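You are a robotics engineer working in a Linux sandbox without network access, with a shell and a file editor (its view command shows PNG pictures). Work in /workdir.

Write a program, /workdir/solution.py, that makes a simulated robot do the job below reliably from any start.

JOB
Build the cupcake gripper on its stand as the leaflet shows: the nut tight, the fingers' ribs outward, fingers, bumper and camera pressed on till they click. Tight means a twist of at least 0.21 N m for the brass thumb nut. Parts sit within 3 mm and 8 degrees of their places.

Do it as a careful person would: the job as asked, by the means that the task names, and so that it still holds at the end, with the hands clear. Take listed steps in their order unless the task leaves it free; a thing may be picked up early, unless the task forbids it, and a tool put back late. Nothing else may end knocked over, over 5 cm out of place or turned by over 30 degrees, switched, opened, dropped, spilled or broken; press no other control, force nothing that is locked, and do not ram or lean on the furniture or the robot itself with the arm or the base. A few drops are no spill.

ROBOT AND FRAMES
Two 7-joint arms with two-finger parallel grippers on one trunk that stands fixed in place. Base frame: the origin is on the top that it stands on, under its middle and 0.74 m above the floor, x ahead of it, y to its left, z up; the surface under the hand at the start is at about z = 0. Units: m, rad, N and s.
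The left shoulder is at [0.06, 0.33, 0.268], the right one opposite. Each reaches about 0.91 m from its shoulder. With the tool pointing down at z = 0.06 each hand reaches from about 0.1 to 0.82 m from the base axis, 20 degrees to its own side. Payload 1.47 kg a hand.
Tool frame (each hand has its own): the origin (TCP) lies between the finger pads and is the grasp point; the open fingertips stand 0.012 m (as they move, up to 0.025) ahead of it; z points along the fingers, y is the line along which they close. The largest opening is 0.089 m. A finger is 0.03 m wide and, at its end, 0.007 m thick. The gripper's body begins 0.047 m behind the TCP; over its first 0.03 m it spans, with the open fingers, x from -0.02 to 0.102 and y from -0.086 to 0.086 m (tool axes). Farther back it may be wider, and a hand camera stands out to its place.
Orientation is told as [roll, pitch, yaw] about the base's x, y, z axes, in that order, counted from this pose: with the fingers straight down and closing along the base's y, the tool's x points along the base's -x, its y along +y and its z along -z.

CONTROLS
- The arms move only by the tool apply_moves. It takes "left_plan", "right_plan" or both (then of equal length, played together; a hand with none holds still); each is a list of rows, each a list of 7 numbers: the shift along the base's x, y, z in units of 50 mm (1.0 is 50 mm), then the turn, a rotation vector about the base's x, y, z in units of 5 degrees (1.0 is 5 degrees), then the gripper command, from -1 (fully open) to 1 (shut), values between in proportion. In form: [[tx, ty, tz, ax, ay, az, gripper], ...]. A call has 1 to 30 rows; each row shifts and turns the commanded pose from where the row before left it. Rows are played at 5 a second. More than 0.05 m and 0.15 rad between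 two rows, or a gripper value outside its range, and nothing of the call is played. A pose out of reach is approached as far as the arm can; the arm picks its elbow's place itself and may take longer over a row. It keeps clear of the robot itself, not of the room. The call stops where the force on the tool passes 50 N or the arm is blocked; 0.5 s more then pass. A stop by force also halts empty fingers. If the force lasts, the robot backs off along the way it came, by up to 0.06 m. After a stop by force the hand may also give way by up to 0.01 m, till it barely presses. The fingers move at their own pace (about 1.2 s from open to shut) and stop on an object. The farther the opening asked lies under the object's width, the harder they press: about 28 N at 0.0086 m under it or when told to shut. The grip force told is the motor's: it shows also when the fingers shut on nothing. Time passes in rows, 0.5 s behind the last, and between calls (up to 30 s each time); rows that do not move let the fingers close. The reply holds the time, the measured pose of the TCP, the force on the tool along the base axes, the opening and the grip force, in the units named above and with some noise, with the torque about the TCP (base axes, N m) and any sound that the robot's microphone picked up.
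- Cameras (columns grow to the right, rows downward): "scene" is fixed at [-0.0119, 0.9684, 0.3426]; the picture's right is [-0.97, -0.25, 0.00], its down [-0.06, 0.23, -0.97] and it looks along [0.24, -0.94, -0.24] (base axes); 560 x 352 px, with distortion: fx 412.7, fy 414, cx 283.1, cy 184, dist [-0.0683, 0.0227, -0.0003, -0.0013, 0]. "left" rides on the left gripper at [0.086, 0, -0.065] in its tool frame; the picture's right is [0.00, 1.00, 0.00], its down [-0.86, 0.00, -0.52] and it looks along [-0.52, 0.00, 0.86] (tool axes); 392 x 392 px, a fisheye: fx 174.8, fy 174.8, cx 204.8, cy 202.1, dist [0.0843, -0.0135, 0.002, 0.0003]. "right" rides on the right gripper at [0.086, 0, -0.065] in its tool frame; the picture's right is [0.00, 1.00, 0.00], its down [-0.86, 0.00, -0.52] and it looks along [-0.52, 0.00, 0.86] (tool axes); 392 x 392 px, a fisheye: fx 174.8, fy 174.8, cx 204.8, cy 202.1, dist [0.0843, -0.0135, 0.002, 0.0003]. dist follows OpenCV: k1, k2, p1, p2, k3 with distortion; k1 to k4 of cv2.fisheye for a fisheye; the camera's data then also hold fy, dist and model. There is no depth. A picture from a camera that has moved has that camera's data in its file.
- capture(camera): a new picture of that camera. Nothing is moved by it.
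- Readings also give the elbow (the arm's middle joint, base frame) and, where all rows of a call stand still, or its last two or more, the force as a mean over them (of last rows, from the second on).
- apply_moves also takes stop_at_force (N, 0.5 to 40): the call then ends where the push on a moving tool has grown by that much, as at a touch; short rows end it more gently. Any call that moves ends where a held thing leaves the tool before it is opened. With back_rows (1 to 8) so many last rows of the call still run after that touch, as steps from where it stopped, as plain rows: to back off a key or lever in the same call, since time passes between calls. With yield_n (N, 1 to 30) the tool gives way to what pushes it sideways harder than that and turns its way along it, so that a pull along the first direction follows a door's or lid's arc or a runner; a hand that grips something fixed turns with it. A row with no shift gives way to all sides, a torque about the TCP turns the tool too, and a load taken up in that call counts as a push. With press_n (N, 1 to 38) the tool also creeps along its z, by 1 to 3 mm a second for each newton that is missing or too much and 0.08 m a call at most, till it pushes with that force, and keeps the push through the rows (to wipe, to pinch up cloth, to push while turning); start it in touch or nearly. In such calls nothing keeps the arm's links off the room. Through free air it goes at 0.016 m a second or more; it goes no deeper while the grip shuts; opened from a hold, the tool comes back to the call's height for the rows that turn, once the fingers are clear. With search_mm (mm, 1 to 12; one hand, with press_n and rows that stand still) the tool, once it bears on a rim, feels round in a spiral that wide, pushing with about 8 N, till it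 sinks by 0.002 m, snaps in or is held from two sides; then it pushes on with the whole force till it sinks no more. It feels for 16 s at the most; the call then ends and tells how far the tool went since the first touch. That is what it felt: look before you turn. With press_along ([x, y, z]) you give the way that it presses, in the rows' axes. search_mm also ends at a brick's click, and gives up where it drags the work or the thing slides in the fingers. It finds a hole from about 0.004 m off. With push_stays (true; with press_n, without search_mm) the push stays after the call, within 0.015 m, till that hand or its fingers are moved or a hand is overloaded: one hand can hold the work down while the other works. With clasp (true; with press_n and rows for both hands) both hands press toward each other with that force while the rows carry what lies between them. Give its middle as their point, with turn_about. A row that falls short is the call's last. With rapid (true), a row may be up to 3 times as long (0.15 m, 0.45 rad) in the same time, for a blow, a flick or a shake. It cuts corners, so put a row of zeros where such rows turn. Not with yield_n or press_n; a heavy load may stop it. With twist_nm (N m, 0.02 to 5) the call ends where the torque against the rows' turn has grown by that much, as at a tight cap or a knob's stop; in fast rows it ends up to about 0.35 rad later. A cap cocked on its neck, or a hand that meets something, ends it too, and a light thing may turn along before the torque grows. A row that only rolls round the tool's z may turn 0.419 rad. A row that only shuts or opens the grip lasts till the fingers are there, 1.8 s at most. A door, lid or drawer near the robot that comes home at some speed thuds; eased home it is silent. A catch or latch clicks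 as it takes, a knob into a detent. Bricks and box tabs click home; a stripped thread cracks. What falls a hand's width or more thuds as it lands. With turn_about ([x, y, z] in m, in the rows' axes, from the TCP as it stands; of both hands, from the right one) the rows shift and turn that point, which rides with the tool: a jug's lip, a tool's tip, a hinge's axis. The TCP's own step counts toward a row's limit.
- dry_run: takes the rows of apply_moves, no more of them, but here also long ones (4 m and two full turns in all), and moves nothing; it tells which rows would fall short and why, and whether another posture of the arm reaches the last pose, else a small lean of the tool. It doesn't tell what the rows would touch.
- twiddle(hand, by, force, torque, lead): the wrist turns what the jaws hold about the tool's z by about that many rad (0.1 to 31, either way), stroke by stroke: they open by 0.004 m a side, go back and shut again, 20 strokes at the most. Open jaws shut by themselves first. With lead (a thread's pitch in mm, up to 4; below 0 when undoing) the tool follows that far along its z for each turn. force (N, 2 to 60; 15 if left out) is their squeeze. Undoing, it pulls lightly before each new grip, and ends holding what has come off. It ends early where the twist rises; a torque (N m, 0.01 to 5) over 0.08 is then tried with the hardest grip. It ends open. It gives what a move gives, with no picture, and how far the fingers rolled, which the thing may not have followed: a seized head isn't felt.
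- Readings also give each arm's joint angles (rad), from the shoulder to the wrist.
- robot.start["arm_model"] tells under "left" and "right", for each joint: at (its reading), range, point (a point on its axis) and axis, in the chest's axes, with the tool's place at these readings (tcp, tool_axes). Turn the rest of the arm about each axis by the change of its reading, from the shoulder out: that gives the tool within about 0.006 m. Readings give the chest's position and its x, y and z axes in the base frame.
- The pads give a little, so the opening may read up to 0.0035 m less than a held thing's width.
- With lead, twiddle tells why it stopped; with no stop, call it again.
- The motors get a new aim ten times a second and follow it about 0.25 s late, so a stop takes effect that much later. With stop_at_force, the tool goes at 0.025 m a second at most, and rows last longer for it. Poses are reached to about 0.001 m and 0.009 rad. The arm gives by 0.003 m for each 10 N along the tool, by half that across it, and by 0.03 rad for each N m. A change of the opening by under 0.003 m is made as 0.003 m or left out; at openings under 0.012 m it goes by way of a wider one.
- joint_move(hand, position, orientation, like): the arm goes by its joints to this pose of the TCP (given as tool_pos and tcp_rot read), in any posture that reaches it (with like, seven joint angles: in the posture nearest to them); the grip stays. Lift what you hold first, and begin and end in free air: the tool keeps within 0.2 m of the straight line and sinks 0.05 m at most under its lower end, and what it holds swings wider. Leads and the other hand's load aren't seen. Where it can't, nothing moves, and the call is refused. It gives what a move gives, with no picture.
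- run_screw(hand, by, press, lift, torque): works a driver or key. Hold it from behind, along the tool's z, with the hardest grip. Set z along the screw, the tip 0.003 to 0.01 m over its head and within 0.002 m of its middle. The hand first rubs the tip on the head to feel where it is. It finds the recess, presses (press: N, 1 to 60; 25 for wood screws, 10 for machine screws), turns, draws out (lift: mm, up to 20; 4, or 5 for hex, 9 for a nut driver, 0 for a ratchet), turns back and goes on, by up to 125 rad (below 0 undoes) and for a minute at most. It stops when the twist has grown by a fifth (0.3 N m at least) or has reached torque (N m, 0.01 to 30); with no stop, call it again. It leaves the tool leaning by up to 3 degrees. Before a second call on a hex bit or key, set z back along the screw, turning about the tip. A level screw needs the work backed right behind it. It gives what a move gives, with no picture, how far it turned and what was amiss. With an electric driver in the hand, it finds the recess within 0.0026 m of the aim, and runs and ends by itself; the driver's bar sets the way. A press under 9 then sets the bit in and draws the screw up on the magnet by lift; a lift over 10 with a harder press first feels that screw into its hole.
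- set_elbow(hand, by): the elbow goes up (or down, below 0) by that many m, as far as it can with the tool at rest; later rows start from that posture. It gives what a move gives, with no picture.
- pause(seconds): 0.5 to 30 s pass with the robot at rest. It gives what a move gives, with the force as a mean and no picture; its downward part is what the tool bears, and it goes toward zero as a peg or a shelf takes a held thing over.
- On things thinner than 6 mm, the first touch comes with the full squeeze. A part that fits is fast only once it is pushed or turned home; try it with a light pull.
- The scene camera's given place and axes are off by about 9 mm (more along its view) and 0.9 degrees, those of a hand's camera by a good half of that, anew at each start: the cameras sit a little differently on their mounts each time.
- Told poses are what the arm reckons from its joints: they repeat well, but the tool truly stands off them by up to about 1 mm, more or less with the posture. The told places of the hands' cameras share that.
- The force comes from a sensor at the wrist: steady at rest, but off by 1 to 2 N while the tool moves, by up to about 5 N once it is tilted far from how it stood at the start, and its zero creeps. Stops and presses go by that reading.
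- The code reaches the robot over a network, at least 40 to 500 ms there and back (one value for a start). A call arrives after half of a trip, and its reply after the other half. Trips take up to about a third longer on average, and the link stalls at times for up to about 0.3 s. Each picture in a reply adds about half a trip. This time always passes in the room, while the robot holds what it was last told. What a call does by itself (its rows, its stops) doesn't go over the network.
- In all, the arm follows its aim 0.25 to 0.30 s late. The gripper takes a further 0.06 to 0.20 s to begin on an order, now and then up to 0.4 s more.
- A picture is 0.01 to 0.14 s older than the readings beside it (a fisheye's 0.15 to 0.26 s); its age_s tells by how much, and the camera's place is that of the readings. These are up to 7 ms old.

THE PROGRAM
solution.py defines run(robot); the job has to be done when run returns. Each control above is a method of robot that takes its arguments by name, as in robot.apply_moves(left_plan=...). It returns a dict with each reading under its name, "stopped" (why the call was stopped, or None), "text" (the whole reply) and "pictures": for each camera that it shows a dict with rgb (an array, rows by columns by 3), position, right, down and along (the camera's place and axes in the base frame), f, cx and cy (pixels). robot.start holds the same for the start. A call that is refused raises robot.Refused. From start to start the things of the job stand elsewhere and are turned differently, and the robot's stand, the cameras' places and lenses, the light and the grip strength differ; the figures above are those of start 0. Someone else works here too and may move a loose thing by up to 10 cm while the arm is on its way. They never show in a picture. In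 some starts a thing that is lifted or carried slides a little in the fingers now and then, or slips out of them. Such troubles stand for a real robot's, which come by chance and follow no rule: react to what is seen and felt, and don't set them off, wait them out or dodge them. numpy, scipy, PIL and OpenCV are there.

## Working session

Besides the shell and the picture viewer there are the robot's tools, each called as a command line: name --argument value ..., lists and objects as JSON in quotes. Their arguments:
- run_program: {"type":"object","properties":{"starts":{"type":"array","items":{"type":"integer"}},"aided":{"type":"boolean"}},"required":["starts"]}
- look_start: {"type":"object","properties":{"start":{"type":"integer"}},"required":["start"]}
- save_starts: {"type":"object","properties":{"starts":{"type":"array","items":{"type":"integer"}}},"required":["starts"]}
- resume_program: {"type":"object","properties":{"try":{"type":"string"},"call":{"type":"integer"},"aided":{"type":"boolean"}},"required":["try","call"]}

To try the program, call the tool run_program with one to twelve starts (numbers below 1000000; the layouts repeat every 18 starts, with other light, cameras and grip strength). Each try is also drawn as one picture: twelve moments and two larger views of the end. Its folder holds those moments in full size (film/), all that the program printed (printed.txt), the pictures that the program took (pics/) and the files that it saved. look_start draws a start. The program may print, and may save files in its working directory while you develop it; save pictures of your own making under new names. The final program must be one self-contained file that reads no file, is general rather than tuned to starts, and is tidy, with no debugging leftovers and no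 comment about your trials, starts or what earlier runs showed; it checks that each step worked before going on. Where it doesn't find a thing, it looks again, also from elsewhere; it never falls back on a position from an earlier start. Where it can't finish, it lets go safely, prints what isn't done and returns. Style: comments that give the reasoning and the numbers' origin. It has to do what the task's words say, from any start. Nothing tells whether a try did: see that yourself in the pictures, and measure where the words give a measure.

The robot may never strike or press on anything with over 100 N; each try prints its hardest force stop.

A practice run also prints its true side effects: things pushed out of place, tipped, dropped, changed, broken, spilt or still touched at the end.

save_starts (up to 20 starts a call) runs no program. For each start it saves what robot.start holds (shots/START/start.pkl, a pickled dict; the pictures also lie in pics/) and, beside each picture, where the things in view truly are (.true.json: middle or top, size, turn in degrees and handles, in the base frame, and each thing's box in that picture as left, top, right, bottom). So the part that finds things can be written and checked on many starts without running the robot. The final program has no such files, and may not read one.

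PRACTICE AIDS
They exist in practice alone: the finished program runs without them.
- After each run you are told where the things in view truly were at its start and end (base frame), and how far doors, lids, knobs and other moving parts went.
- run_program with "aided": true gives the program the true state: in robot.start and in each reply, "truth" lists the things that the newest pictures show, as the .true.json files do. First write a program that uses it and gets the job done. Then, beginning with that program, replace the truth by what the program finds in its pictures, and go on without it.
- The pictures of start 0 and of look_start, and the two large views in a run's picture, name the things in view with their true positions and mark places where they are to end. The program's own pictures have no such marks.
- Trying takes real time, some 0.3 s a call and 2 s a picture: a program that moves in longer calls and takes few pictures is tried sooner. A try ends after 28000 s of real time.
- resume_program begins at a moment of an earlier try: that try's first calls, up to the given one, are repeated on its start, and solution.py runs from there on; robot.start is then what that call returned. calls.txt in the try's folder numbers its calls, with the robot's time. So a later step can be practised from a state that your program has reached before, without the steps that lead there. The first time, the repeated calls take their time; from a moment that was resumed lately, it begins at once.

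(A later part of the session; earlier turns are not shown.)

```bash
cd /workdir && cat src/60_plan.py
```

```text
# --------------------------------------------------------------------------
# Planning one move of a part: where to take it, with which hand, and where to put it
# --------------------------------------------------------------------------

class Step:
    """One step of the leaflet. `pinches` are the kind's pinches for it, `tips` the heights on
    the part where the fingertips may end. Above the table: `rim` is where the part's underside
    meets what it goes onto, `depth` where the hand takes it, `seat` where it ends."""

    def __init__(self, kind, pinches, tips, rim, depth, seat, press, clicks=False, lean=0):
        self.kind, self.pinches = KINDS[kind], KINDS[kind].pinches[pinches]
        self.tips, self.rim, self.depth, self.seat = (np.array(v) * MM for v in (tips, rim, depth, seat))
        self.press, self.clicks, self.lean = press, clicks, lean * DEG


# The disc is let go on the stud, since the mounts are in the jaws' way below that. The nut
# slides down to where the thread takes. Clicks take 20 to 25 N; a loose fit only needs feeling for.
# For the camera the hand leans outward, which keeps it 10 mm off the fingers.
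STEPS = [Step('hub', slice(2), (2, 4), 122, 66, 66, 8),
         Step('mount', slice(1), (16, 17.5, 19), 81, 68, 68, 10),
         Step('disc', slice(12), (3, 4.5), 122, 96.5, 87, 8),
         Step('nut', slice(12), (4, 6), 122, 103, 103, 8),
         Step('bumper', slice(12), (3, 6), 122, 114, 114, 20, clicks=True),
         Step('finger', slice(1), (30,), 106, 97, 97, 25, clicks=True),
         Step('camera', slice(12), (16, 20), 50, 40, 40, 25, clicks=True, lean=16)]

LEAST_GAP = 1.4 * MM        # for the pads: parts and stand are known to about 1 mm
HOVER = 0.06                # the way back from a grip; from there the camera sees the part whole
DANGLE = 0.075              # a part is brought in this high: a finger that swings down in the jaws hangs by 0.06
MOST_LEAN = 66 * DEG        # of the tool from straight down


def grip_frame(pinch, approach, side, along=0.0, depth=0.0):
    """The tool in the part's frame, the pads' tips `depth` past the pinch's point."""
    closing = side * pinch.axis
    across = np.cross(closing, approach)
    return frame(np.column_stack([across, closing, approach]),
                 pinch.point + along * across + (depth - tip_ahead(pinch.reads)) * approach)


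def fitting_grips(step):
    """The grips from above by which a part is put in its place, as (pinch, frames, worths)."""
    for pinch, side in itertools.product(step.pinches, (1, -1)):
        approach = turn(-side * step.lean * pinch.axis) @ -EZ
        frames = [grip_frame(pinch, approach, side, depth=pinch.point[2] - tips) for tips in step.tips]
        yield pinch, np.array(frames), 1 - 0.1 * np.arange(len(frames))


def turning_angle(pinch, rest, new_rest):
    """By how much a part turns about the jaws' line from one rest to the other, or None if it can't."""
    up, new_up = rest[2, :3], new_rest[2, :3]
    if abs(up @ pinch.axis) > 0.35 or abs((up - new_up) @ pinch.axis) > 0.35:
        return None
    angle = np.arctan2(np.cross(up, new_up) @ pinch.axis, up @ new_up - (up @ pinch.axis) * (new_up @ pinch.axis))
    return angle if abs(angle) < 2 * MOST_LEAN - 20 * DEG else None


def moves_to_upright(kind):
    """For each rest, how often the part has to be turned over till it is upright."""
    links = [[any(turning_angle(p, a, b) is not None for p in kind.pinches) for b in kind.rests] for a in kind.rests]
    return dijkstra(np.array(links, float), indices=0)


def moving_grips(part, new_rest):
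    """Grips by which a part can be set down in a rest, the least leaning first."""
    kind, found = part.kind, []
    rest = frame(part.pose[:3, :3], (0, 0, part.pose[2, 3]))
    offsets = np.array(list(itertools.product(np.arange(-12, 13, 2), np.arange(-3, 20)))) * MM
    for pinch in kind.pinches:
        angle = turning_angle(pinch, rest, kind.rests[new_rest])
        if angle is None:
            continue
        down = -unit(rest[2, :3] - (rest[2, :3] @ pinch.axis) * pinch.axis)
        for lean in angle / 2 + np.array([0, 10, -10, 20, -20, 35, -35, 45, -45, 55, -55, 65, -65]) * DEG:
            worst = max(abs(lean), abs(lean - angle))
            if worst < (DEG if pinch.wedged else MOST_LEAN):
                found += [(worst / 1.5 - pinch.worth, len(found) + n, pinch, turn(lean * pinch.axis) @ down, side)
                          for n, side in enumerate((1, -1))]
    for _, _, pinch, approach, side in sorted(found, key=lambda f: f[:2]):
        base = grip_frame(pinch, approach, side)
        across, ahead = (pinch.patch @ base[:3, [0, 2]]).T[:, None] - offsets.T[..., None]
        covered = ((abs(across) < PAD_HALF_WIDTH) & (ahead < 0) & (ahead > -PAD_LENGTH)).mean(1)
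        worths = covered - 15 * abs(offsets[:, 0]) - 3 * offsets[:, 1]
        frames = np.tile(base, (len(offsets), 1, 1))
        frames[:, :3, 3] += offsets @ base[:3, [0, 2]].T
        good = (covered > 0.3) & ((offsets[:, 0] == 0) | (not pinch.wedged))
        points, radii = hand_points(pinch.reads)
        for lying in (rest, kind.rests[new_rest]):      # the hand has to stay above the table in both
            lowest = (points @ (lying[2, :3] @ base[:3, :3]) - radii).min()
            good &= frames[:, :, 3] @ lying[2] + lowest > LEAST_GAP + 0.3 * MM
        best = np.nonzero(good)[0][np.argsort(-worths[good])][:60]
        if len(best):
            yield pinch, frames[best], worths[best]


def has_failed(failed, hand, tool):
    return any(h == hand and np.linalg.norm(pose[:3, 3] - tool[:3, 3]) < 0.015
               and np.linalg.norm(rotation_between(pose, tool)) < 8 * DEG for h, pose in failed)


class Reach:
    """One visit of a hand, to take a part or to leave it: the tool's poses on the way in and
    on the way out, the postures at their far ends, and how wide the jaws stand while empty."""

    def __init__(self, hand, way_in, way_out, opening, first, last, cost):
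        self.hand, self.way_in, self.way_out, self.opening = hand, way_in, way_out, opening
        self.first, self.last, self.cost = first, last, cost
        self.is_open = None         # whether there are ways to it and from it, once that is known

    @property
    def tool(self):
        return self.way_in[-1]


class Move:
    """A part's move: its grip, the two visits, where it ends, and whether that is its place."""

    def __init__(self, pinch, grip, take, leave, goal, final):
        self.pinch, self.grip, self.take, self.leave, self.goal, self.final = pinch, grip, take, leave, goal, final


class Planner:
    """Plans for one part among the things as they now stand."""

    def __init__(self, arms, parked, things, stand, spots, failed):
        self.arms, self.parked, self.things, self.stand = arms, parked, things, stand
        self.spots, self.failed = spots, failed      # free places on the table; (hand, pose) that failed
        self.seat_visits = {}

    def room(self, hand, opening, extra=(), load=None):
        return Room(self.arms[hand], self.things + list(extra), opening, load, self.parked[hand])

    def visit(self, hand, way_in, way_out, opening, gap):
        """The best posture in which an arm gets along both ways, as a Reach, or None."""
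        arm, tool = self.arms[hand], way_in[-1]
        if has_failed(self.failed, hand, tool) or has_failed(self.failed, hand, way_in[0]):
            return None
        q = arm.postures(tool)
        if not len(q):
            return None
        inward, good_in = arm.follow(q, through(way_in[::-1], 0.015))
        outward, good_out = arm.follow(q, through(way_out, 0.015))
        room, best = self.room(hand, opening), None
        for index in np.nonzero(good_in & good_out)[0][:8]:
            trail = np.vstack([inward[:, index], outward[:, index]])
            body = room.body_gaps(trail).min()
            cost = arm.strain(trail).max() + 60 * max(0, 0.015 - body) + 200 * max(0, 5 * MM - gap)
            if body > 0 and (best is None or cost < best.cost):
                best = Reach(hand, way_in, way_out, opening, inward[-1, index], outward[-1, index], cost)
                if body > 0.015:
                    break
        return best

    def takes(self, part, pinch, frames, worths, hands=HANDS):
        """For the best of these grips that has room: (grip, visit) for each hand that reaches it."""
        tools, best = part.pose @ frames, None
        shut = self.room(HANDS[0], pinch.reads).hand_gaps(tools)
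        tools, frames, worths, shut = (v[shut > LEAST_GAP] for v in (tools, frames, worths, shut))
        for spare in (20, 12, 7) if len(tools) else ():
            opening = min(OPEN, pinch.width + spare * MM)
            empty = self.room(HANDS[0], opening, [part])
            gap = np.minimum(shut, empty.hand_gaps(tools))
            # The table is known better than anything else, so other things get more room.
            beside = gaps(carried(tools, empty.points), empty.radii, self.things, 6 * MM, table=False)
            scores = np.where(gap > LEAST_GAP, worths + 60 * gap.clip(max=4 * MM) + 25 * beside + spare / 200, -np.inf)
            if scores.max() > (best[0] if best else -np.inf):
                best = scores.max(), scores.argmax(), opening, empty, beside[scores.argmax()]
        if best is None:
            return []
        _, index, opening, empty, gap = best
        tool, grip = tools[index], frames[index]
        back = -tool[:3, 2]
        outward = unit((part.middle - self.stand.pose[:3, 3]) * (1, 1, 0))
        ways_in = [[shifted(tool, HOVER * back), tool], [shifted(tool, HOVER * EZ), tool],
                   [shifted(tool, HOVER * EZ + 0.04 * outward), shifted(tool, 0.04 * outward), tool]]
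        way_in = next((w for w in ways_in if empty.hand_gaps(through(w, 5 * MM)).min() > LEAST_GAP), None)
        # A part may touch its neighbour as it lies, or lie partly under the bracket.
        loaded = self.room(HANDS[0], pinch.reads, load=carried(inverse(grip), part.kind.skin))
        least = min(loaded.hand_gaps(tool[None])[0], 0) - 0.7 * MM
        aside = 3 * MM * EZ + 0.03 * outward
        ways_out = [[tool, shifted(tool, HOVER * EZ)], [tool, shifted(tool, aside), shifted(tool, aside + HOVER * EZ)],
                    [tool, shifted(tool, HOVER * unit(back + EZ))], [tool, shifted(tool, 3 * MM * EZ), shifted(tool, HOVER * back)]]
        way_out = next((w for w in ways_out if loaded.hand_gaps(through(w, 4 * MM)).min() > least), None)
        if way_in is None or way_out is None:
            return []
        visits = [self.visit(hand, way_in, way_out, opening, gap) for hand in hands]
        return sorted(((grip, v) for v in visits if v), key=lambda pair: pair[1].cost)

    def leaves(self, hand, kind, pinch, grip, goal, rise):
        """The visit that brings a part down to a goal from `rise` above and backs off, or None."""
        tool = goal @ grip
        way_in = [shifted(tool, rise * EZ), tool]
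        way_out = [tool, shifted(tool, -max(rise, HOVER) * tool[:3, 2])]
        gap = self.room(hand, pinch.reads).hand_gaps(through(way_in)).min()
        for spare in (16, 10, 6) if gap > LEAST_GAP else ():
            opening = min(OPEN, pinch.width + spare * MM)
            free = self.room(hand, opening, [Thing(kind.shape, goal)]).hand_gaps(through(way_out)).min()
            if free > LEAST_GAP:
                return self.visit(hand, way_in, way_out, opening, min(gap, free))
        return None

    def is_open(self, visit, part, pinch, grip, taking):
        """Whether the arm gets to a visit from the high posture, and back there."""
        if visit.is_open is None:
            high = np.array([0, *HIGH_POSTURE, visit.first[6]])
            empty = self.room(visit.hand, visit.opening, [part])
            loaded = self.room(visit.hand, pinch.reads, load=carried(inverse(grip), part.kind.skin))
            before, after = (empty, loaded) if taking else (loaded, empty)
            visit.is_open = before.route(visit.first, high) is not None and after.route(visit.last, high) is not None
        return visit.is_open

    def fitting(self, part, step, seats, first_only=False):
        """The best move of an upright part straight to one of the seats, or None."""
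        moves, rise = [], step.rim - step.depth + 0.04
        for pinch, frames, worths in fitting_grips(step):
            for grip, take in self.takes(part, pinch, frames, worths):
                for seat in seats:
                    goal = shifted(seat, (step.depth - step.seat) * EZ)
                    key = (take.hand, *np.round(goal @ grip, 3).ravel())
                    if key not in self.seat_visits:
                        self.seat_visits[key] = self.leaves(take.hand, part.kind, pinch, grip, goal, rise)
                    if self.seat_visits[key]:
                        moves.append(Move(pinch, grip, take, self.seat_visits[key], goal, True))
            if moves and first_only:
                return moves[0]
        moves.sort(key=lambda m: m.take.cost + 2 * m.leave.cost + 0.2 * np.linalg.norm(m.take.last - m.leave.first))
        return next((m for m in moves if self.is_open(m.take, part, m.pinch, m.grip, True)
                     and self.is_open(m.leave, Part(part.kind, m.goal, 0), m.pinch, m.grip, False)), None)

    def better_rests(self, part):
        counts = moves_to_upright(part.kind)
        return [r for r in np.argsort(counts) if counts[r] < counts[part.kind.rest_of(part.pose)]]

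    def gets_on(self, part, step, seats):
        """Whether a part that lay so could then be fitted, or at least turned toward upright."""
        if part.kind.rest_of(part.pose) == 0:
            return self.fitting(part, step, seats, first_only=True) is not None
        return any(self.takes(part, *grips) for rest in self.better_rests(part)
                   for grips in itertools.islice(moving_grips(part, rest), 8))

    def places(self, hand, kind, pinch, grip, rest, posture):
        """Ways to set a held part down in a rest, as (visit, goal): up to four for each free
        spot, those that strain the arm last."""
        loaded, strained = self.room(hand, pinch.reads, load=carried(inverse(grip), kind.skin)), []

        def usable(ways):
            return (way for way in ways if self.is_open(way[0], Part(kind, way[1], 0), pinch, grip, False))
        for spot in self.spots:
            goals = [kind.lying(rest, spot, yaw) for yaw in np.arange(0, 360, 30) * DEG]
            clear = gaps(carried(np.array(goals) @ grip, loaded.points), loaded.radii, self.things, table=False)
            ways = [(self.leaves(hand, kind, pinch, grip, goal, DANGLE), goal) for goal, gap in zip(goals, clear) if gap > 0.012]
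            ways = sorted((way for way in ways if way[0]),
                          key=lambda way: way[0].cost + 0.3 * np.linalg.norm(posture - way[0].first))[:4]
            strained += [way for way in ways if way[0].cost > 2.5]
            yield from usable(way for way in ways if way[0].cost <= 2.5)
        yield from usable(sorted(strained, key=lambda way: way[0].cost))

    def setting_down(self, part, rest, step, seats):
        """A move to a free place on the table, in a given rest, from where the job gets on."""
        takes = ((pinch, grip, take) for pinch, frames, worths in moving_grips(part, rest)
                 for grip, take in self.takes(part, pinch, frames, worths) if self.is_open(take, part, pinch, grip, True))
        for pinch, grip, take in itertools.islice(takes, 16):
            for leave, goal in self.places(take.hand, part.kind, pinch, grip, rest, take.last):
                if self.gets_on(Part(part.kind, goal, 0), step, seats):
                    return Move(pinch, grip, take, leave, goal, False)
        return None

    def next_move(self, part, step, seats):
        """Fit the part if that can be done now; else turn it toward upright; else move it into the open."""
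        rest = part.kind.rest_of(part.pose)
        move = self.fitting(part, step, seats) if rest == 0 else None
        for new_rest in self.better_rests(part) + [rest]:
            move = move or self.setting_down(part, new_rest, step, seats)
        return move
```

View /workdir/runs/034_start89/film.png

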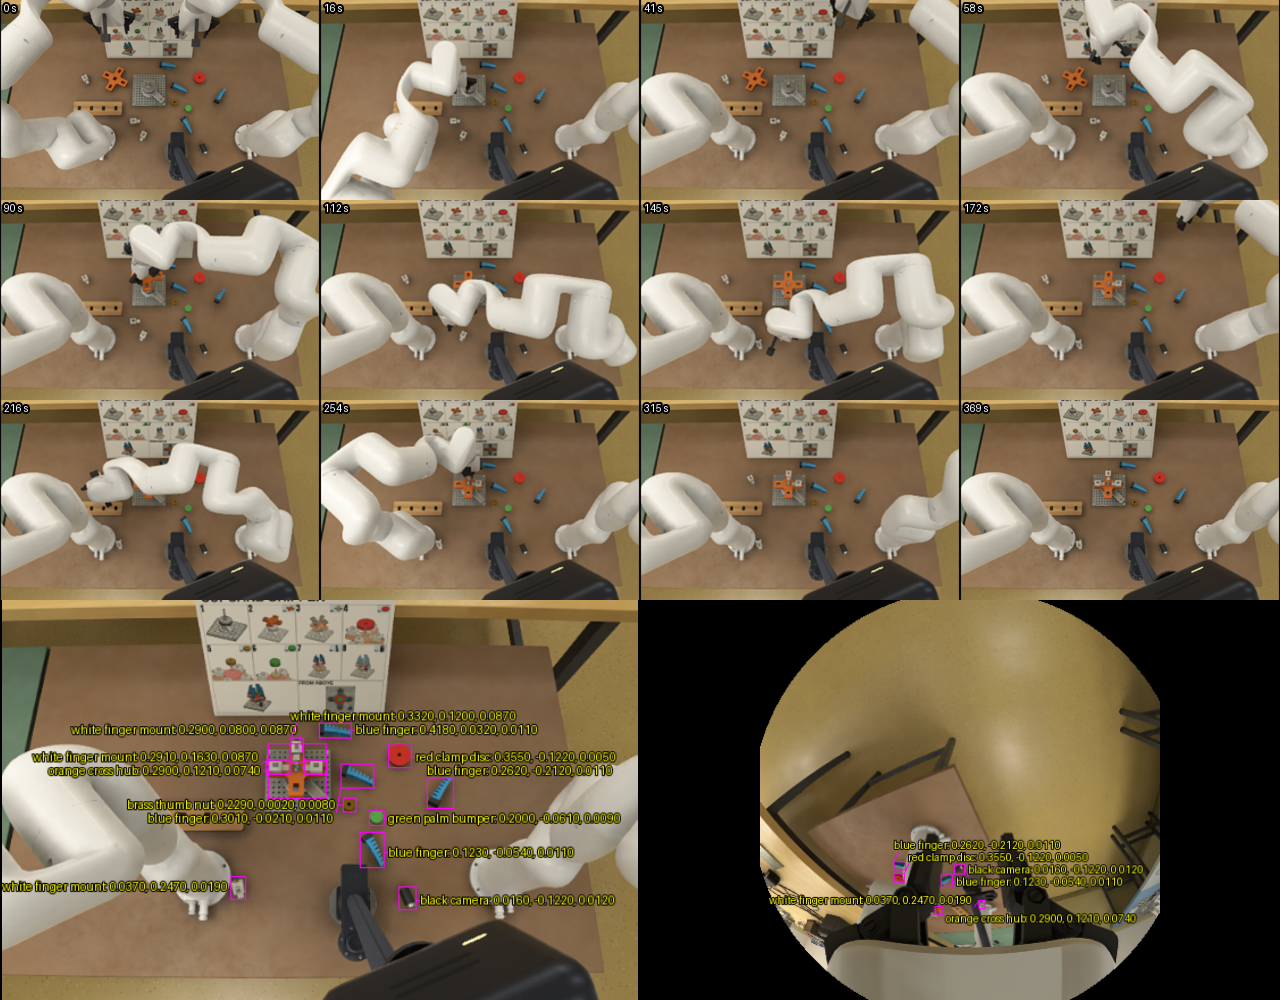

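```bash
cd /workdir && cat dev/rep.py && cat tmp/drops.py && cat tmp/ph.py
```

```text
exec(open('/workdir/dev/load.py').read())
import time
_h=open('/workdir/dev/hook.py').read(); exec(_h[_h.index('def _restore'):_h.index('def _after')]); exec(_h[_h.index('def _ps'):_h.index('def _saw')])
def loadrun(r): return pickle.load(open(glob.glob(f'/workdir/runs/{r}*')[0]+'/dev.pkl','rb'))
class Fake:
    class Refused(Exception): pass
    def __init__(s,st): s.start={**st['reading'],**st['start']}
def job_at(st):
    j=Job(Fake(st)); _restore(j,st); return j
def entry(D,n): return min(D['log'],key=lambda e:abs(e['n']-n))
def replay(e):
    j=job_at(e['state']); j.robot.capture=lambda camera:{'pictures':{camera:e['pic']}}
    return j,j.view(e['hand'])
def panel(s,things,N=300,gain=1.0):
    z=max(1,round(N/s.patch.size)); a=cv2.resize(overlay(s.patch,things,zoom=z+1,gain=gain),(N,N),interpolation=cv2.INTER_AREA)
    e=np.zeros((s.patch.size,)*2+(3,)); e[...,1]=s.evidence[...,0]; e[...,2]=s.evidence[...,-1] if len(s.paints)>1 else 0; e[...,0]=0.6*(1-s.weight[...,0])
    return [a,cv2.resize((e*255).astype('u1'),(N,N),interpolation=cv2.INTER_NEAREST)]
def lab(im,t):
    im=np.ascontiguousarray(im); cv2.putText(im,t,(3,14),0,0.45,(255,255,255),1); return im
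def truth_parts(e,name=None):
    return [Part(*truepose(t),0) for t in e['truth'] or [] if any(n in t['name'] for n in KINDS) and 'leaf' not in t['name'] and (name is None or truepose(t)[0].name==name)]
exec(open('dev/rep.py').read())
import os,re
nr=0
for d in sorted(glob.glob('runs/0[12][0-9]_*')+glob.glob('runs/0[3-9][0-9]_*')):
    if not os.path.exists(d+'/dev.pkl') or d<'runs/'+(sys.argv[1] if len(sys.argv)>1 else '015'): continue
    T=open(d+'/trace.txt').read().split('\n')
    try: D=pickle.load(open(d+'/dev.pkl','rb'))
    except Exception: continue
    nr+=1; kind=None; n=0
    for l in T:
        m=re.match(r'(\d+) ',l)
        if m: n=int(m.group(1))
        if l.startswith('CHOSE'): kind=l.split()[1].split('@')[0]
        if l.startswith('PRINT') and any(w in l for w in('left the tool','no longer held','slipped out','did not stay')):
            before=[e for e in D['log'] if e['n']<n-3 and e['truth'] and not e['state']['held']]; after=[e for e in D['log'] if e['n']>n and e['truth']]
            if not after or not before: print(d,n,kind,'?'); continue
            S=after[0]['state']['stand']
            f=lambda e:[t for t in e['truth'] if t['name'].endswith(kind) or (kind in('hub','disc','nut') and kind in t['name'])]
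            new=[t for t in f(after[0]) if all(np.linalg.norm(np.subtract(t['centre'],u['centre']))>0.0015 for u in f(before[-1]))]
            print(d[5:],n,kind,[( (carried(inverse(S),np.array([t['centre']]))[0]*1000).round().astype(int).tolist(),t['tilt'],round(t['foot_top_z'][0]*1000)) for t in new],l[20:50])
print(nr,'runs')
exec(open('dev/rep.py').read())
import sys
D=loadrun(sys.argv[1]); k=KINDS[sys.argv[2]]; spot=np.array([*map(float,sys.argv[3].split(',')),19])*MM
ims=[]
for n in map(int,sys.argv[4:]):
    e=entry(D,n); j,v=replay(e)
    near=[p for p in j.scene.of_kind(k) if np.linalg.norm((p.middle-spot)[:2])<0.03]
    if not near: 
        s=j.scene.sight(v,k,spot); ims+=[lab(x,f"{e['n']}") for x in panel(s,[],N=240)]; print(e['n'],'none');continue
    p=near[0]; s=j.scene.sight(v,k,p.middle,p)
    print(e['n'],'dist %.2f'%np.linalg.norm(v.eye-p.middle),'from %.2f'%p.seen_from,np.round(s.agreement(k.shape,p.pose),2),np.round(s.agreement(k.shape,p.pose,True),2))
    ims+=[lab(x,f"{e['n']}") for x in panel(s,[Thing(k.shape,p.pose)],N=240)]
wr('tmp/a.png',grid(ims,min(len(ims),6)))
```

```bash
cd /workdir && cat src/45_scene.py src/50_arm.py
```

```text
# --------------------------------------------------------------------------
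# What is known of the table
# --------------------------------------------------------------------------

CELL = 0.02
CELLS = np.stack(np.meshgrid(np.arange(-0.24, 1.0, CELL), np.arange(-0.8, 0.81, CELL), [0.0], indexing='ij'), -1)[:, :, 0]
SIGHT_RANGE = 0.6       # from farther off the nut is under 8 pixels wide
WORKPLACE = 0.62        # radius about the stand; beyond it are other tables, with other jobs' parts
SURE = 0.95             # a part's outline matches by up to 0.94 in a wrong rest too
CLOSE = 0.27            # from nearer than this a part's place is good to 1 or 2 mm


class Scene:
    """The fixed things and the parts, kept up to date with every picture."""

    def __init__(self):
        self.stand = self.leaflet = self.board = None
        self.board_matches, self.board_votes = [], 0
        self.parts = []
        self.seen = np.zeros(CELLS.shape[:2], bool)     # searched for parts
        self.bare = np.zeros(CELLS.shape[:2], bool)     # seen to be table top

    def things(self, *without):
        fixed = [self.stand, self.board] + ([self.leaflet, Thing(BENCH, self.leaflet.pose)] if self.leaflet else [])
        return ROBOT_BODY + [t for t in fixed + self.parts if t and t not in without]

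    def of_kind(self, kind, fitted=None):
        return [p for p in self.parts if p.kind is kind and fitted in (None, p.fitted)]

    def all_fitted(self, kind):
        return len(self.of_kind(kind, fitted=True)) == kind.count

    def missing(self):
        return [kind for kind in KINDS.values() if len(self.of_kind(kind)) < kind.count]

    def in_range(self, points):
        return np.linalg.norm((points - self.stand.middle)[..., :2], axis=-1) < WORKPLACE

    def update(self, view):
        for part in [p for p in self.parts if not p.fitted]:
            if self.all_fitted(part.kind) or not self.follow(part, view):
                self.parts.remove(part)
        self.discover(view)

    def find_board(self, view):
        """One match may be chance, or a slot off where the board is partly hidden. So the place
        counts that most views agree on, two at the least; five settle it."""
        if self.board_votes < 5:
            score, pose = board_match(view, self.things(self.board))
            if score > 0.55 and self.in_range(pose[:3, 3]):
                self.board_matches.append((score, pose))
                self.board_votes, _, pose = max(
                    ((sum(np.linalg.norm((other - pose)[:3, 3]) < 0.015 for _, other in self.board_matches), score, pose)
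                     for score, pose in self.board_matches), key=lambda match: match[:2])
                self.board = Thing(BOARD, pose) if self.board_votes > 1 else None

    def forget_doubtful(self, part):
        """A shadow, or a finger's black foot, is now and then taken for a part. Those next to a
        part that overlap it or are one too many are forgotten; a near look finds real ones again."""
        for other in [p for p in self.parts if p is not part and not p.fitted]:
            gap = other.distance(carried(part.pose, part.kind.skin)).min()
            if gap < -2 * MM or (gap < 0.08 and len(self.of_kind(other.kind)) > other.kind.count):
                self.parts.remove(other)

    def sight(self, view, kind, spot, without=None, level=0.0):
        return Sight(view, spot, kind.shape.radius + 0.03, kind.paints, self.things(without), level)

    def follow(self, part, view):
        """Corrects a part's pose by a view; False if that shows it isn't there."""
        kind, distance = part.kind, np.linalg.norm(part.middle - view.eye)
        if distance > SIGHT_RANGE or (part.middle - view.eye) @ view.pose[:3, 2] < 0.3 * distance:
            return True
        sight = self.sight(view, kind, part.middle, part)
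        match, visible = sight.agreement(kind.shape, part.pose)
        # A glint on something black can pass for a white part in shade, but not twice from near by.
        exposed = sight.agreement(kind.shape, part.pose, strict=True)[1]
        if distance < CLOSE and not part.sights and visible < 0.5 * exposed > 0.25:
            return False
        distance /= min(1, visible + 0.3)       # a view of half of it is worth less
        if visible < 0.4 or distance > max(part.seen_from, 0.2):
            return visible * (0.45 - match) < 0.15      # the more of it shows, the better it has to match
        pose = refine([sight], kind.shape, part.pose, freedoms_of(kind, part.pose))[0]
        refined = sight.agreement(kind.shape, pose, strict=True)[0]
        if match < 0.6 or (refined > 0.88 and part.apart(pose) > 4 * MM):       # it has been moved
            part.sights = []
        # One picture can mislead: from afar, end-on, in shade or with a glint. So which way round
        # the part lies is decided anew, together with the best near picture so far.
        sights = [sight] + part.sights
        if refined < SURE or distance < 0.8 * part.seen_from:
            rests = {kind.rest_of(part.pose), *([] if part.handled else kind.usual)}
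            pose = self.recognise(sights, kind, part.middle, sorted(rests))
        if pose is None:        # what was only made out from afar has to stand up to a near look
            return visible * (0.6 - match) < 0.15 and not distance < CLOSE < part.seen_from
        part.pose, part.seen_from = kind.twin(pose, part.pose), distance
        if distance < CLOSE:
            part.sights = [max(sights, key=lambda s: s.agreement(kind.shape, pose)[0])]
        return True

    def follow_hub(self, view):
        """The hub has about 2 degrees of play on the stand, and all that is on it turns along."""
        riders, axis = [p for p in self.parts if p.fitted and p.kind.name != 'camera'], self.stand.pose
        whole = Shape(*[Piece(carried(inverse(axis) @ p.pose, piece.corners) / MM, piece.paint)
                        for p in riders for piece in p.shape.pieces])
        sight = Sight(view, riders[0].middle, 0.095, ['orange'], self.things(*riders), riders[0].pose[2, 3])
        pose = refine([sight], whole, axis)[0]
        play = yaw_of(inverse(axis) @ pose)
        if sight.agreement(whole, pose)[0] > 0.55 and abs(play) < 6 * DEG:
            for rider in riders:
                rider.pose = axis @ flat(0, 0, play) @ inverse(axis) @ rider.pose

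    def shows_fitted(self, part, view):
        """False if a view shows that a fitted part isn't in its place."""
        self.follow_hub(view)
        sight = self.sight(view, part.kind, part.middle, part, level=part.pose[2, 3] + 0.012)
        match, visible = sight.agreement(part.shape, part.pose)
        return match > 0.5 or visible < 0.2

    def shows_seated(self, kind, seat, view):
        """Whether a view plainly shows a part in a seat, and not on the rim 13 mm above it."""
        sight = self.sight(view, kind, Thing(kind.shape, seat).middle, level=seat[2, 3] + 0.012)
        (match, visible), (on_rim, _) = (sight.agreement(kind.shape, shifted(seat, z * EZ)) for z in (0, 13 * MM))
        return visible > 0.3 and match > max(0.7, on_rim)

    def recognise(self, sights, kind, spot, rests):
        """The pose of a part near a spot, or None; the first picture is the newest.
        Rests other than those given must fit clearly better."""
        pose, cost = identify(sights, kind, spot, rests)
        others = [r for r in range(len(kind.rests)) if r not in rests]
        near = np.linalg.norm(spot - sights[0].patch.view.eye) < CLOSE
        if others and 0.45 < sights[0].agreement(kind.shape, pose, strict=True)[0] < (SURE if near else 0.7):
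            other, other_cost = identify(sights, kind, spot, others)
            pose = other if other_cost < 0.7 * cost else pose
        match, visible = sights[0].agreement(kind.shape, pose, strict=True)
        return pose if match > 0.7 and visible > 0.45 else None

    def discover(self, view):
        """Looks for new parts: about as much paint as one or a few would show, with table around it."""
        patch, free = map_of(view, 12 * MM, view.eye[2] / 200, self.things())
        points = patch.points(*np.indices(free.shape)[::-1])
        free &= (np.linalg.norm(points - view.eye, axis=-1) < SIGHT_RANGE) & self.in_range(points)
        table, blue = (patch.evidence(paint) > 0.5 for paint in ('table', 'blue'))
        self.note_cells(patch, free, table)
        for kind in KINDS.values():
            if self.all_fitted(kind):
                continue
            labels, _ = ndimage.label(ndimage.binary_opening(free & (patch.evidence(kind.paints[0]) > 0.5)))
            for index in np.nonzero(np.bincount(labels.ravel())[1:] * patch.step ** 2 > 0.15 * kind.shape.radius ** 2)[0]:
                blob = labels == index + 1
                away = cv2.distanceTransform((~blob).astype(np.uint8), cv2.DIST_L2, 3) * patch.step
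                around = free & (away > 6 * MM) & (away < 25 * MM)
                if blob.sum() * patch.step ** 2 > 10 * kind.shape.radius ** 2 or table[around].sum() < 0.5 * around.sum() + 5:
                    continue
                if kind.name == 'camera' and (free & blue)[away < 6 * MM].sum() > 0.1 * blob.sum():     # a finger's foot
                    continue
                spot = patch.points(*np.argwhere(blob & free).mean(0)[::-1]) if (blob & free).any() else None
                pose = None if spot is None else self.recognise([self.sight(view, kind, spot)], kind, spot, kind.usual)
                if pose is not None and gaps(carried(pose[None], kind.skin), 0, self.things(), table=False)[0] > -8 * MM:
                    self.parts.append(Part(kind, pose, max(np.linalg.norm(spot - view.eye), 0.2)))
                    free &= ~patch.cover(self.parts[-1:], 4 * MM)

    def note_cells(self, patch, free, table):
        cols, rows = np.round(patch.spots(CELLS.reshape(-1, 3) + 12 * MM * EZ)).astype(int).T
        inside = (np.minimum(cols, rows) >= 0) & (np.maximum(cols, rows) < patch.size)
        whole = cv2.distanceTransform(free.astype(np.uint8), cv2.DIST_L2, 3) * patch.step > CELL / 2
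        for cells, mask in ((self.seen, whole), (self.bare, free & table)):
            cells.ravel()[inside] |= mask[rows[inside], cols[inside]]

    def clearance(self, *without):
        """How far each cell is from the nearest thing, up to 0.13 m."""
        points = CELLS.reshape(-1, 1, 3) + 8 * MM * EZ
        return gaps(points, 0, self.things(*without), 0.13, table=False).reshape(CELLS.shape[:2])

    def free_spots(self, part):
        """Other places to set a part down: on the table, with room around them, near the stand.
        Those within 0.2 m of a column come last, since the robot's guard may keep a hand from them."""
        room = self.clearance(part)
        on_table = ndimage.binary_erosion(ndimage.binary_fill_holes(self.bare | (room < 0.04)), iterations=3)
        cramped = sum(np.linalg.norm(CELLS - column.pose[:3, 3], axis=-1) < 0.2 for column in ROBOT_BODY[1:])
        scores = room - 0.25 * np.linalg.norm(CELLS - self.stand.pose[:3, 3], axis=-1) - 0.3 * cramped
        good = on_table & (room > part.kind.shape.radius + 0.015) & (CELLS[..., 0] > 0.15) \
            & (np.linalg.norm(CELLS, axis=-1) < 0.65) & (np.linalg.norm(CELLS - part.middle, axis=-1) > 0.05)
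        spots = []
        for cell in CELLS[good][np.argsort(-scores[good])]:
            if len(spots) < 6 and all(np.linalg.norm(cell - spot) > 0.09 for spot in spots):
                spots.append(cell)
        return spots


# --------------------------------------------------------------------------
# The arms: kinematics, and room to move
# --------------------------------------------------------------------------

FINGERS_DOWN = np.diag([-1.0, 1.0, -1.0])       # the tool's axes at roll, pitch and yaw 0
LIMIT_MARGIN = 0.15     # rad; nearer to a joint's end the arm swings its elbow about

# Balls that cover the links, for each joint those that it carries: mm from the shoulder with all
# joints at 0, for the right arm. The left is its mirror image. Each link is cranked to one side.
LINKS = [[(0, 0, 0), (0, 40, 0)],
         [(0, 82, 0), (0, 84, 55), (0, 82, 110), (0, 40, 135), (0, 0, 140)],
         [(0, 0, 190), (12, 0, 240), (52, 8, 293), (52, -38, 293)],
         [(52, -85, 293), (15, -90, 333), (-22, -85, 368), (-25, -42, 380), (-25, 0, 380), (-25, 0, 432)],
         [(-25, 0, 485), (-25, -25, 530), (-25, -55, 580), (-25, -60, 635)],
         [(-25, 0, 635), (-63, 0, 640), (-101, 0, 635), (-101, 0, 685), (-101, 0, 732)]]
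CARRIER = np.repeat(np.arange(6), [len(link) for link in LINKS])
LINK_RADII = np.where(CARRIER < 4, 52, 47) * MM
LINK_BALL = Shape(rod(55, (-50, 50), 'white', sides=8))     # as it is drawn
LINK_SPARE = 8 * MM     # the leaflet's place is known to about that
# The robot's own guard stops an arm 12 mm from a link, and a hand about 75 mm from a column's axis.
GUARD = 14 * MM
GUARDED = [Thing(Shape(rod(75, (0, 330), 'white', sides=16)), column.pose) for column in ROBOT_BODY[1:]]


class Arm:
    """One arm as the chain of joint axes in robot.start. All methods take stacks of postures."""

    def __init__(self, start, hand):
        model = start['arm_model'][hand]
        chest = frame(np.array(start['chest axes']).T, start['chest position'])
        self.at = np.array(model['at'])
        self.low, self.high = np.array(model['range']).T + [[LIMIT_MARGIN], [-LIMIT_MARGIN]]
        self.low[3] = 0.55      # the elbow is straight at 0.40
        self.low[5] = 0.2       # the wrist at 0; bent the other way, the camera comes near the forearm
        self.points = carried(chest, np.array(model['point']))
        self.axes = np.array([chest[:3, :3] @ unit(a) for a in model['axis']])
        self.tool = chest @ frame(np.array(model['tool_axes']).T, model['tcp'])
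        self.crosses = np.array([np.cross(np.eye(3), a) for a in self.axes])
        self.shoulder = self.points[0]
        upright = self.shoulder + np.vstack(LINKS) * (MM, MM if hand == 'right' else -MM, MM)
        self.balls = np.array([carried(inverse(motion), ball[None])[0]
                               for motion, ball in zip(self.motions(np.zeros(7))[0, CARRIER], upright)])

    def motions(self, q):
        """How what each joint carries has moved from where it was at the start."""
        q = np.atleast_2d(q)
        sines, versines = np.sin(q - self.at)[..., None, None], 1 - np.cos(q - self.at)[..., None, None]
        moved = np.tile(np.eye(4), (len(q), 7, 1, 1))
        moved[..., :3, :3] += sines * self.crosses + versines * (self.crosses @ self.crosses)
        moved[..., :3, 3] = self.points - (moved[..., :3, :3] @ self.points[..., None])[..., 0]
        for j in range(1, 7):
            moved[:, j] = moved[:, j - 1] @ moved[:, j]
        return moved

    def chain(self, q):
        """The tool's frames, and a point on each joint's axis and that axis."""
        moved = self.motions(q)
        points, axes = ((moved[..., :3, :3] @ v[..., None])[..., 0] for v in (self.points, self.axes))
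        return moved[:, 6] @ self.tool, points + moved[..., :3, 3], axes

    def reach(self, target, q, rounds, swivel=None):
        """Least-norm steps toward a pose, as the robot's own controller takes them. With
        `swivel`, the spare freedom draws the third joint there. Gives postures and which are good."""
        q = np.array(q, float)
        for done in range(rounds):
            tool, points, axes = self.chain(q)
            error = np.hstack([target[:3, 3] - tool[:, :3, 3], 0.3 * Rotation.from_matrix(
                target[:3, :3] @ tool[:, :3, :3].transpose(0, 2, 1)).as_rotvec()])
            jacobian = np.concatenate([np.cross(axes, tool[:, None, :3, 3] - points), 0.3 * axes], 2)
            step = np.zeros_like(q)
            if swivel is not None and done < rounds - 6:
                step[:, 2] = 0.5 * (swivel - q[:, 2])
            square = jacobian.transpose(0, 2, 1) @ jacobian + 1e-4 * np.eye(6)
            step += (jacobian @ np.linalg.solve(square, (error - (step[:, None] @ jacobian)[:, 0])[..., None]))[..., 0]
            q += step / np.maximum(1, abs(step).max(1, keepdims=True) / 0.4)
        if swivel is not None:
            q = wrap(q - (self.low + self.high) / 2) + (self.low + self.high) / 2
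        return q, (np.linalg.norm(error, axis=1) < MM) & self.allows(q)

    def allows(self, q):
        return ((q > self.low) & (q < self.high)).all(-1)

    def azimuth(self, point):
        """The first joint's angle that faces a point."""
        return np.arctan2(point[1] - self.shoulder[1], point[0] - self.shoulder[0]) * np.sign(self.axes[0, 2])

    def postures(self, target):
        """Postures for a pose, the most natural first: elbow up, wrist straight, joints off their ends."""
        wrist = target[:3, 3] - 0.247 * target[:3, 2]       # the wrist's axis lies 76 mm beside this
        if np.linalg.norm(wrist - self.shoulder) > 0.73:
            return np.zeros((0, 7))
        seeds = np.array([[self.azimuth(wrist), 0.1, swivel, 1.9, roll, 1.1, 0]
                          for swivel in (0, -0.7, 0.7, -1.4, 1.4) for roll in (0, -1.5, 1.5, 3)])
        tool = self.chain(seeds)[0]
        seeds[:, 6] = np.arctan2(tool[:, :3, 1] @ target[:3, 0], tool[:, :3, 0] @ target[:3, 0])
        seeds[:, 6] *= np.sign(self.axes[6] @ self.tool[:3, 2])
        q, good = self.reach(target, seeds, 30, swivel=seeds[:, 2])
        q = q[good][np.unique(q[good].round(1), axis=0, return_index=True)[1]]
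        return q[np.argsort(self.strain(q))]

    def strain(self, q):
        room = np.minimum(q - self.low, self.high - q)
        return abs(q[..., 2]) + 0.5 * abs(q[..., 4]) + 0.1 * abs(q[..., 6]) + 3 * np.maximum(0, 0.4 - room).sum(-1)

    def follow(self, q, poses):
        """The postures that straight moves through these poses lead to from each of q,
        as [pose, q], and which of q get through."""
        trail, good = [], np.ones(len(q), bool)
        for pose in poses:
            moved, fine = self.reach(pose, q, 5)
            good &= fine & (abs(moved - q).max(1) < 0.4)
            q = moved
            trail.append(q)
        return np.array(trail), good

    def links(self, q):
        """The tool's frames, and the middles of the balls that stand for the links."""
        moved = self.motions(q)
        carriers = moved[:, CARRIER]
        return moved[:, 6] @ self.tool, (carriers[..., :3, :3] @ self.balls[..., None])[..., 0] + carriers[..., :3, 3]


PALM_SKIN = PALM.skin(18 * MM)
JAW_SKINS = JAW.pieces[0].skin(6 * MM), JAW.pieces[1].skin(14 * MM)


def hand_points(opening):
    """Points on the gripper (tool frame) and their radii; the sparse ones have 3 mm to spare."""
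    pads, links = (np.vstack([carried(jaw, skin) for jaw in jaw_frames(opening)]) for skin in JAW_SKINS)
    points = np.vstack([pads, links, PALM_SKIN])
    return points, np.where(np.arange(len(points)) < len(pads), 0, 3 * MM)


def gaps(points, radii, things, enough=0.04, table=True):
    """For each set of balls [set, ball], its least distance from the things and the table."""
    radii = np.broadcast_to(radii, points.shape[:2])
    least = np.minimum((points[..., 2] - radii).min(1) if table else np.full(len(points), enough), enough)
    low, high, widest = points.min((0, 1)), points.max((0, 1)), radii.max()
    for thing in things:
        middle, reach = thing.middle, thing.shape.radius + enough
        if np.linalg.norm(middle - middle.clip(low, high)) < reach + widest:
            near = ((points - middle) ** 2).sum(-1) < (reach + radii) ** 2
            np.minimum.at(least, np.nonzero(near)[0], thing.distance(points[near]) - radii[near])
    return least


def ball_gaps(points, radii, others, other_radii):
    """The same against other balls [set, ball]."""
    squares = (points ** 2).sum(-1)[..., None] + (others ** 2).sum(-1)[:, None] - 2 * points @ others.transpose(0, 2, 1)
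    return (np.sqrt(squares.clip(0)) - radii[:, None] - other_radii).min((1, 2))


def straight(a, b, step=0.01, angle=0.08):
    """Poses on the straight way from a to b, without a."""
    twist = rotation_between(a, b)
    shift = b[:3, 3] - a[:3, 3]
    count = max(1, int(np.ceil(max(np.linalg.norm(shift) / step, np.linalg.norm(twist) / angle) - 1e-6)))
    return [frame(turn(t * twist) @ a[:3, :3], a[:3, 3] + t * shift) for t in np.arange(1, count + 1) / count]


def through(poses, step=0.01):
    """Poses along a chain of straight ways, with its start."""
    return np.array([poses[0]] + [p for a, b in zip(poses, poses[1:]) for p in straight(a, b, step)])


class Room:
    """What one arm, with its hand at an opening and perhaps a load, has to keep clear of."""

    def __init__(self, arm, things, opening, load=None, other_arm=None):
        self.arm, self.things, self.other_arm = arm, things, other_arm
        self.points, self.radii = hand_points(opening)
        self.hand, self.hand_radii = self.points[::2], self.radii[::2]
        if load is not None:
            self.points, self.radii = np.vstack([self.points, load]), np.r_[self.radii, np.zeros(len(load))]

    def hand_gaps(self, tools):
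        return np.minimum(gaps(carried(tools, self.points), self.radii, self.things),
                          gaps(carried(tools, self.hand), self.hand_radii, GUARDED, table=False))

    def body_gaps(self, q):
        """The links against the things, and links and hand against the arms."""
        tool, balls = self.arm.links(q)
        hand, radii = carried(tool, self.hand), LINK_RADII + LINK_SPARE
        shoulder, inner, wrist = CARRIER < 2, CARRIER < 4, CARRIER == 5
        aside = [t for t in self.things if np.linalg.norm(t.pose[:2, 3] - self.arm.shoulder[:2]) > 0.02]
        least = np.minimum.reduce([
            gaps(balls[:, ~shoulder], radii[~shoulder], self.things + GUARDED),
            gaps(balls[:, shoulder], radii[shoulder], aside),
            ball_gaps(hand, self.hand_radii, balls[:, inner], LINK_RADII[inner] + GUARD),
            ball_gaps(balls[:, wrist], radii[wrist], balls[:, shoulder], LINK_RADII[shoulder] + GUARD)])
        if self.other_arm is not None:
            others, other_radii = self.other_arm
            least = np.minimum(least, ball_gaps(np.hstack([balls, hand]), np.r_[radii, self.hand_radii],
                                                others[None], other_radii))
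        return least

    def allows(self, q, ends):
        """Which postures keep the hand 30 mm clear, and the links 5 mm. Over one of the `ends`
        (tool, hand's gap, links' gap) that has less, it need only get better by 1 mm for each
        5 mm that the hand goes aside; a turn counts by what it moves 0.1 m away."""
        tools, for_hand, for_links = self.arm.chain(q)[0], 0.03, 5 * MM
        for end, hand_gap, body_gap in ends:
            aside = np.linalg.norm(tools[:, :2, 3] - end[:2, 3], axis=1) \
                + 0.1 * Rotation.from_matrix(tools[:, :3, :3] @ end[:3, :3].T).magnitude()
            for_hand = np.minimum(for_hand, hand_gap - 2 * MM + aside / 5)
            for_links = np.minimum(for_links, body_gap - 2 * MM + aside / 5)
        return (self.hand_gaps(tools) > for_hand) & (self.body_gaps(q) > for_links)

    def is_free(self, a, b, ends):
        """Whether the straight way in joint space is allowed. Most bad ways fail on a coarse first pass."""
        q = np.linspace(a, b, int(abs(b - a).max() / 0.025) + 5)
        return self.allows(q[2::5], ends).all() and self.allows(q, ends).all()

    def stops(self, q, goal, directions):
        """Postures for a way that begins or ends at q: along straight lines from there, and
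        drawn in toward a high posture."""
        tool, stops = self.arm.chain(q)[0][0], []
        for direction in directions:
            trail, _ = self.arm.follow([q], [shifted(tool, far * direction) for far in np.arange(1, 13) * 0.02])
            stops += list(trail[2::3, 0])
        for first, last in ((q[0], q[6]), (q[0], goal[6]), (0.0, q[6])):
            high = np.array([first, *HIGH_POSTURE, last])
            stops += [high, (q + high) / 2]
        return [stop for stop in stops if self.arm.allows(stop)]

    def ends(self, *postures):
        q = np.array(postures)
        tools = self.arm.chain(q)[0]
        return list(zip(tools, self.hand_gaps(tools), self.body_gaps(q)))

    def route(self, start, goal):
        """Postures from start to goal between which the joints can move straight, or None.
        If rising won't get the hand out of a tight spot, it may slant off to any side."""
        ends = self.ends(start, goal)
        for directions in ([EZ], [EZ] + [turn(a * EZ) @ unit((2, 0, 1)) for a in np.arange(0, 360, 45) * DEG]):
            stops = np.array(self.stops(start, goal, directions) + self.stops(goal, goal, directions))
            way = self.shortest(np.vstack([start, goal, stops[self.allows(stops, ends)]]), ends)
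            if way is not None:
                return way
        return None

    def way_out(self, start):
        """Postures that lead out of a tight spot. Each step is the best of 80 small random ones:
        the roomiest, and the nearest to the high posture."""
        way, ends, chance = [start], self.ends(start), np.random.default_rng()
        high = np.array([0, *HIGH_POSTURE, start[6]])
        for _ in range(60):
            trials = way[-1] + chance.normal(0, 0.03, (80, 7)) * (1, 1, 1, 1, 2, 2, 2)
            trials = trials[self.arm.allows(trials) & self.allows(trials, ends)]
            if len(trials):
                room = self.hand_gaps(self.arm.chain(trials)[0]) + self.body_gaps(trials)
                best = trials[np.argmax(room - 0.1 * np.linalg.norm(trials - high, axis=1))]
                if len(way) > 1 and self.is_free(way[-2], best, ends):
                    way[-1] = best
                elif self.is_free(way[-1], best, ends):
                    way.append(best)
        return way

    def shortest(self, nodes, ends):
        """The shortest free way from the first posture to the second by way of the others.
        A leg is only checked when a shortest way wants it."""
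        lengths = np.linalg.norm((nodes[:, None] - nodes) * (1, 1, 0.7, 0.7, 0.4, 0.4, 0.25), axis=2) + 0.15
        checked = set()
        for _ in range(400):
            before = dijkstra(lengths, indices=0, return_predecessors=True)[1]
            if before[1] < 0:
                return None
            way = [1]
            while way[0]:
                way.insert(0, before[way[0]])
            for i, j in zip(way, way[1:]):
                if (i, j) not in checked and not self.is_free(nodes[i], nodes[j], ends):
                    lengths[i, j] = lengths[j, i] = np.inf
                    break
                checked.add((i, j))
            else:
                return nodes[way]
        return None


# Joints 2 to 6 with the fingers down, 0.4 m up: drawn in to 0.3 m from the shoulder, and
# 0.42 m out, where the elbow doesn't stand back toward the other arm.
HIGH_POSTURE = [-0.6, 0, 2.05, 0, 1.69]
IDLE_POSTURE = [-0.1, 0, 1.6, 0, 1.7]
```

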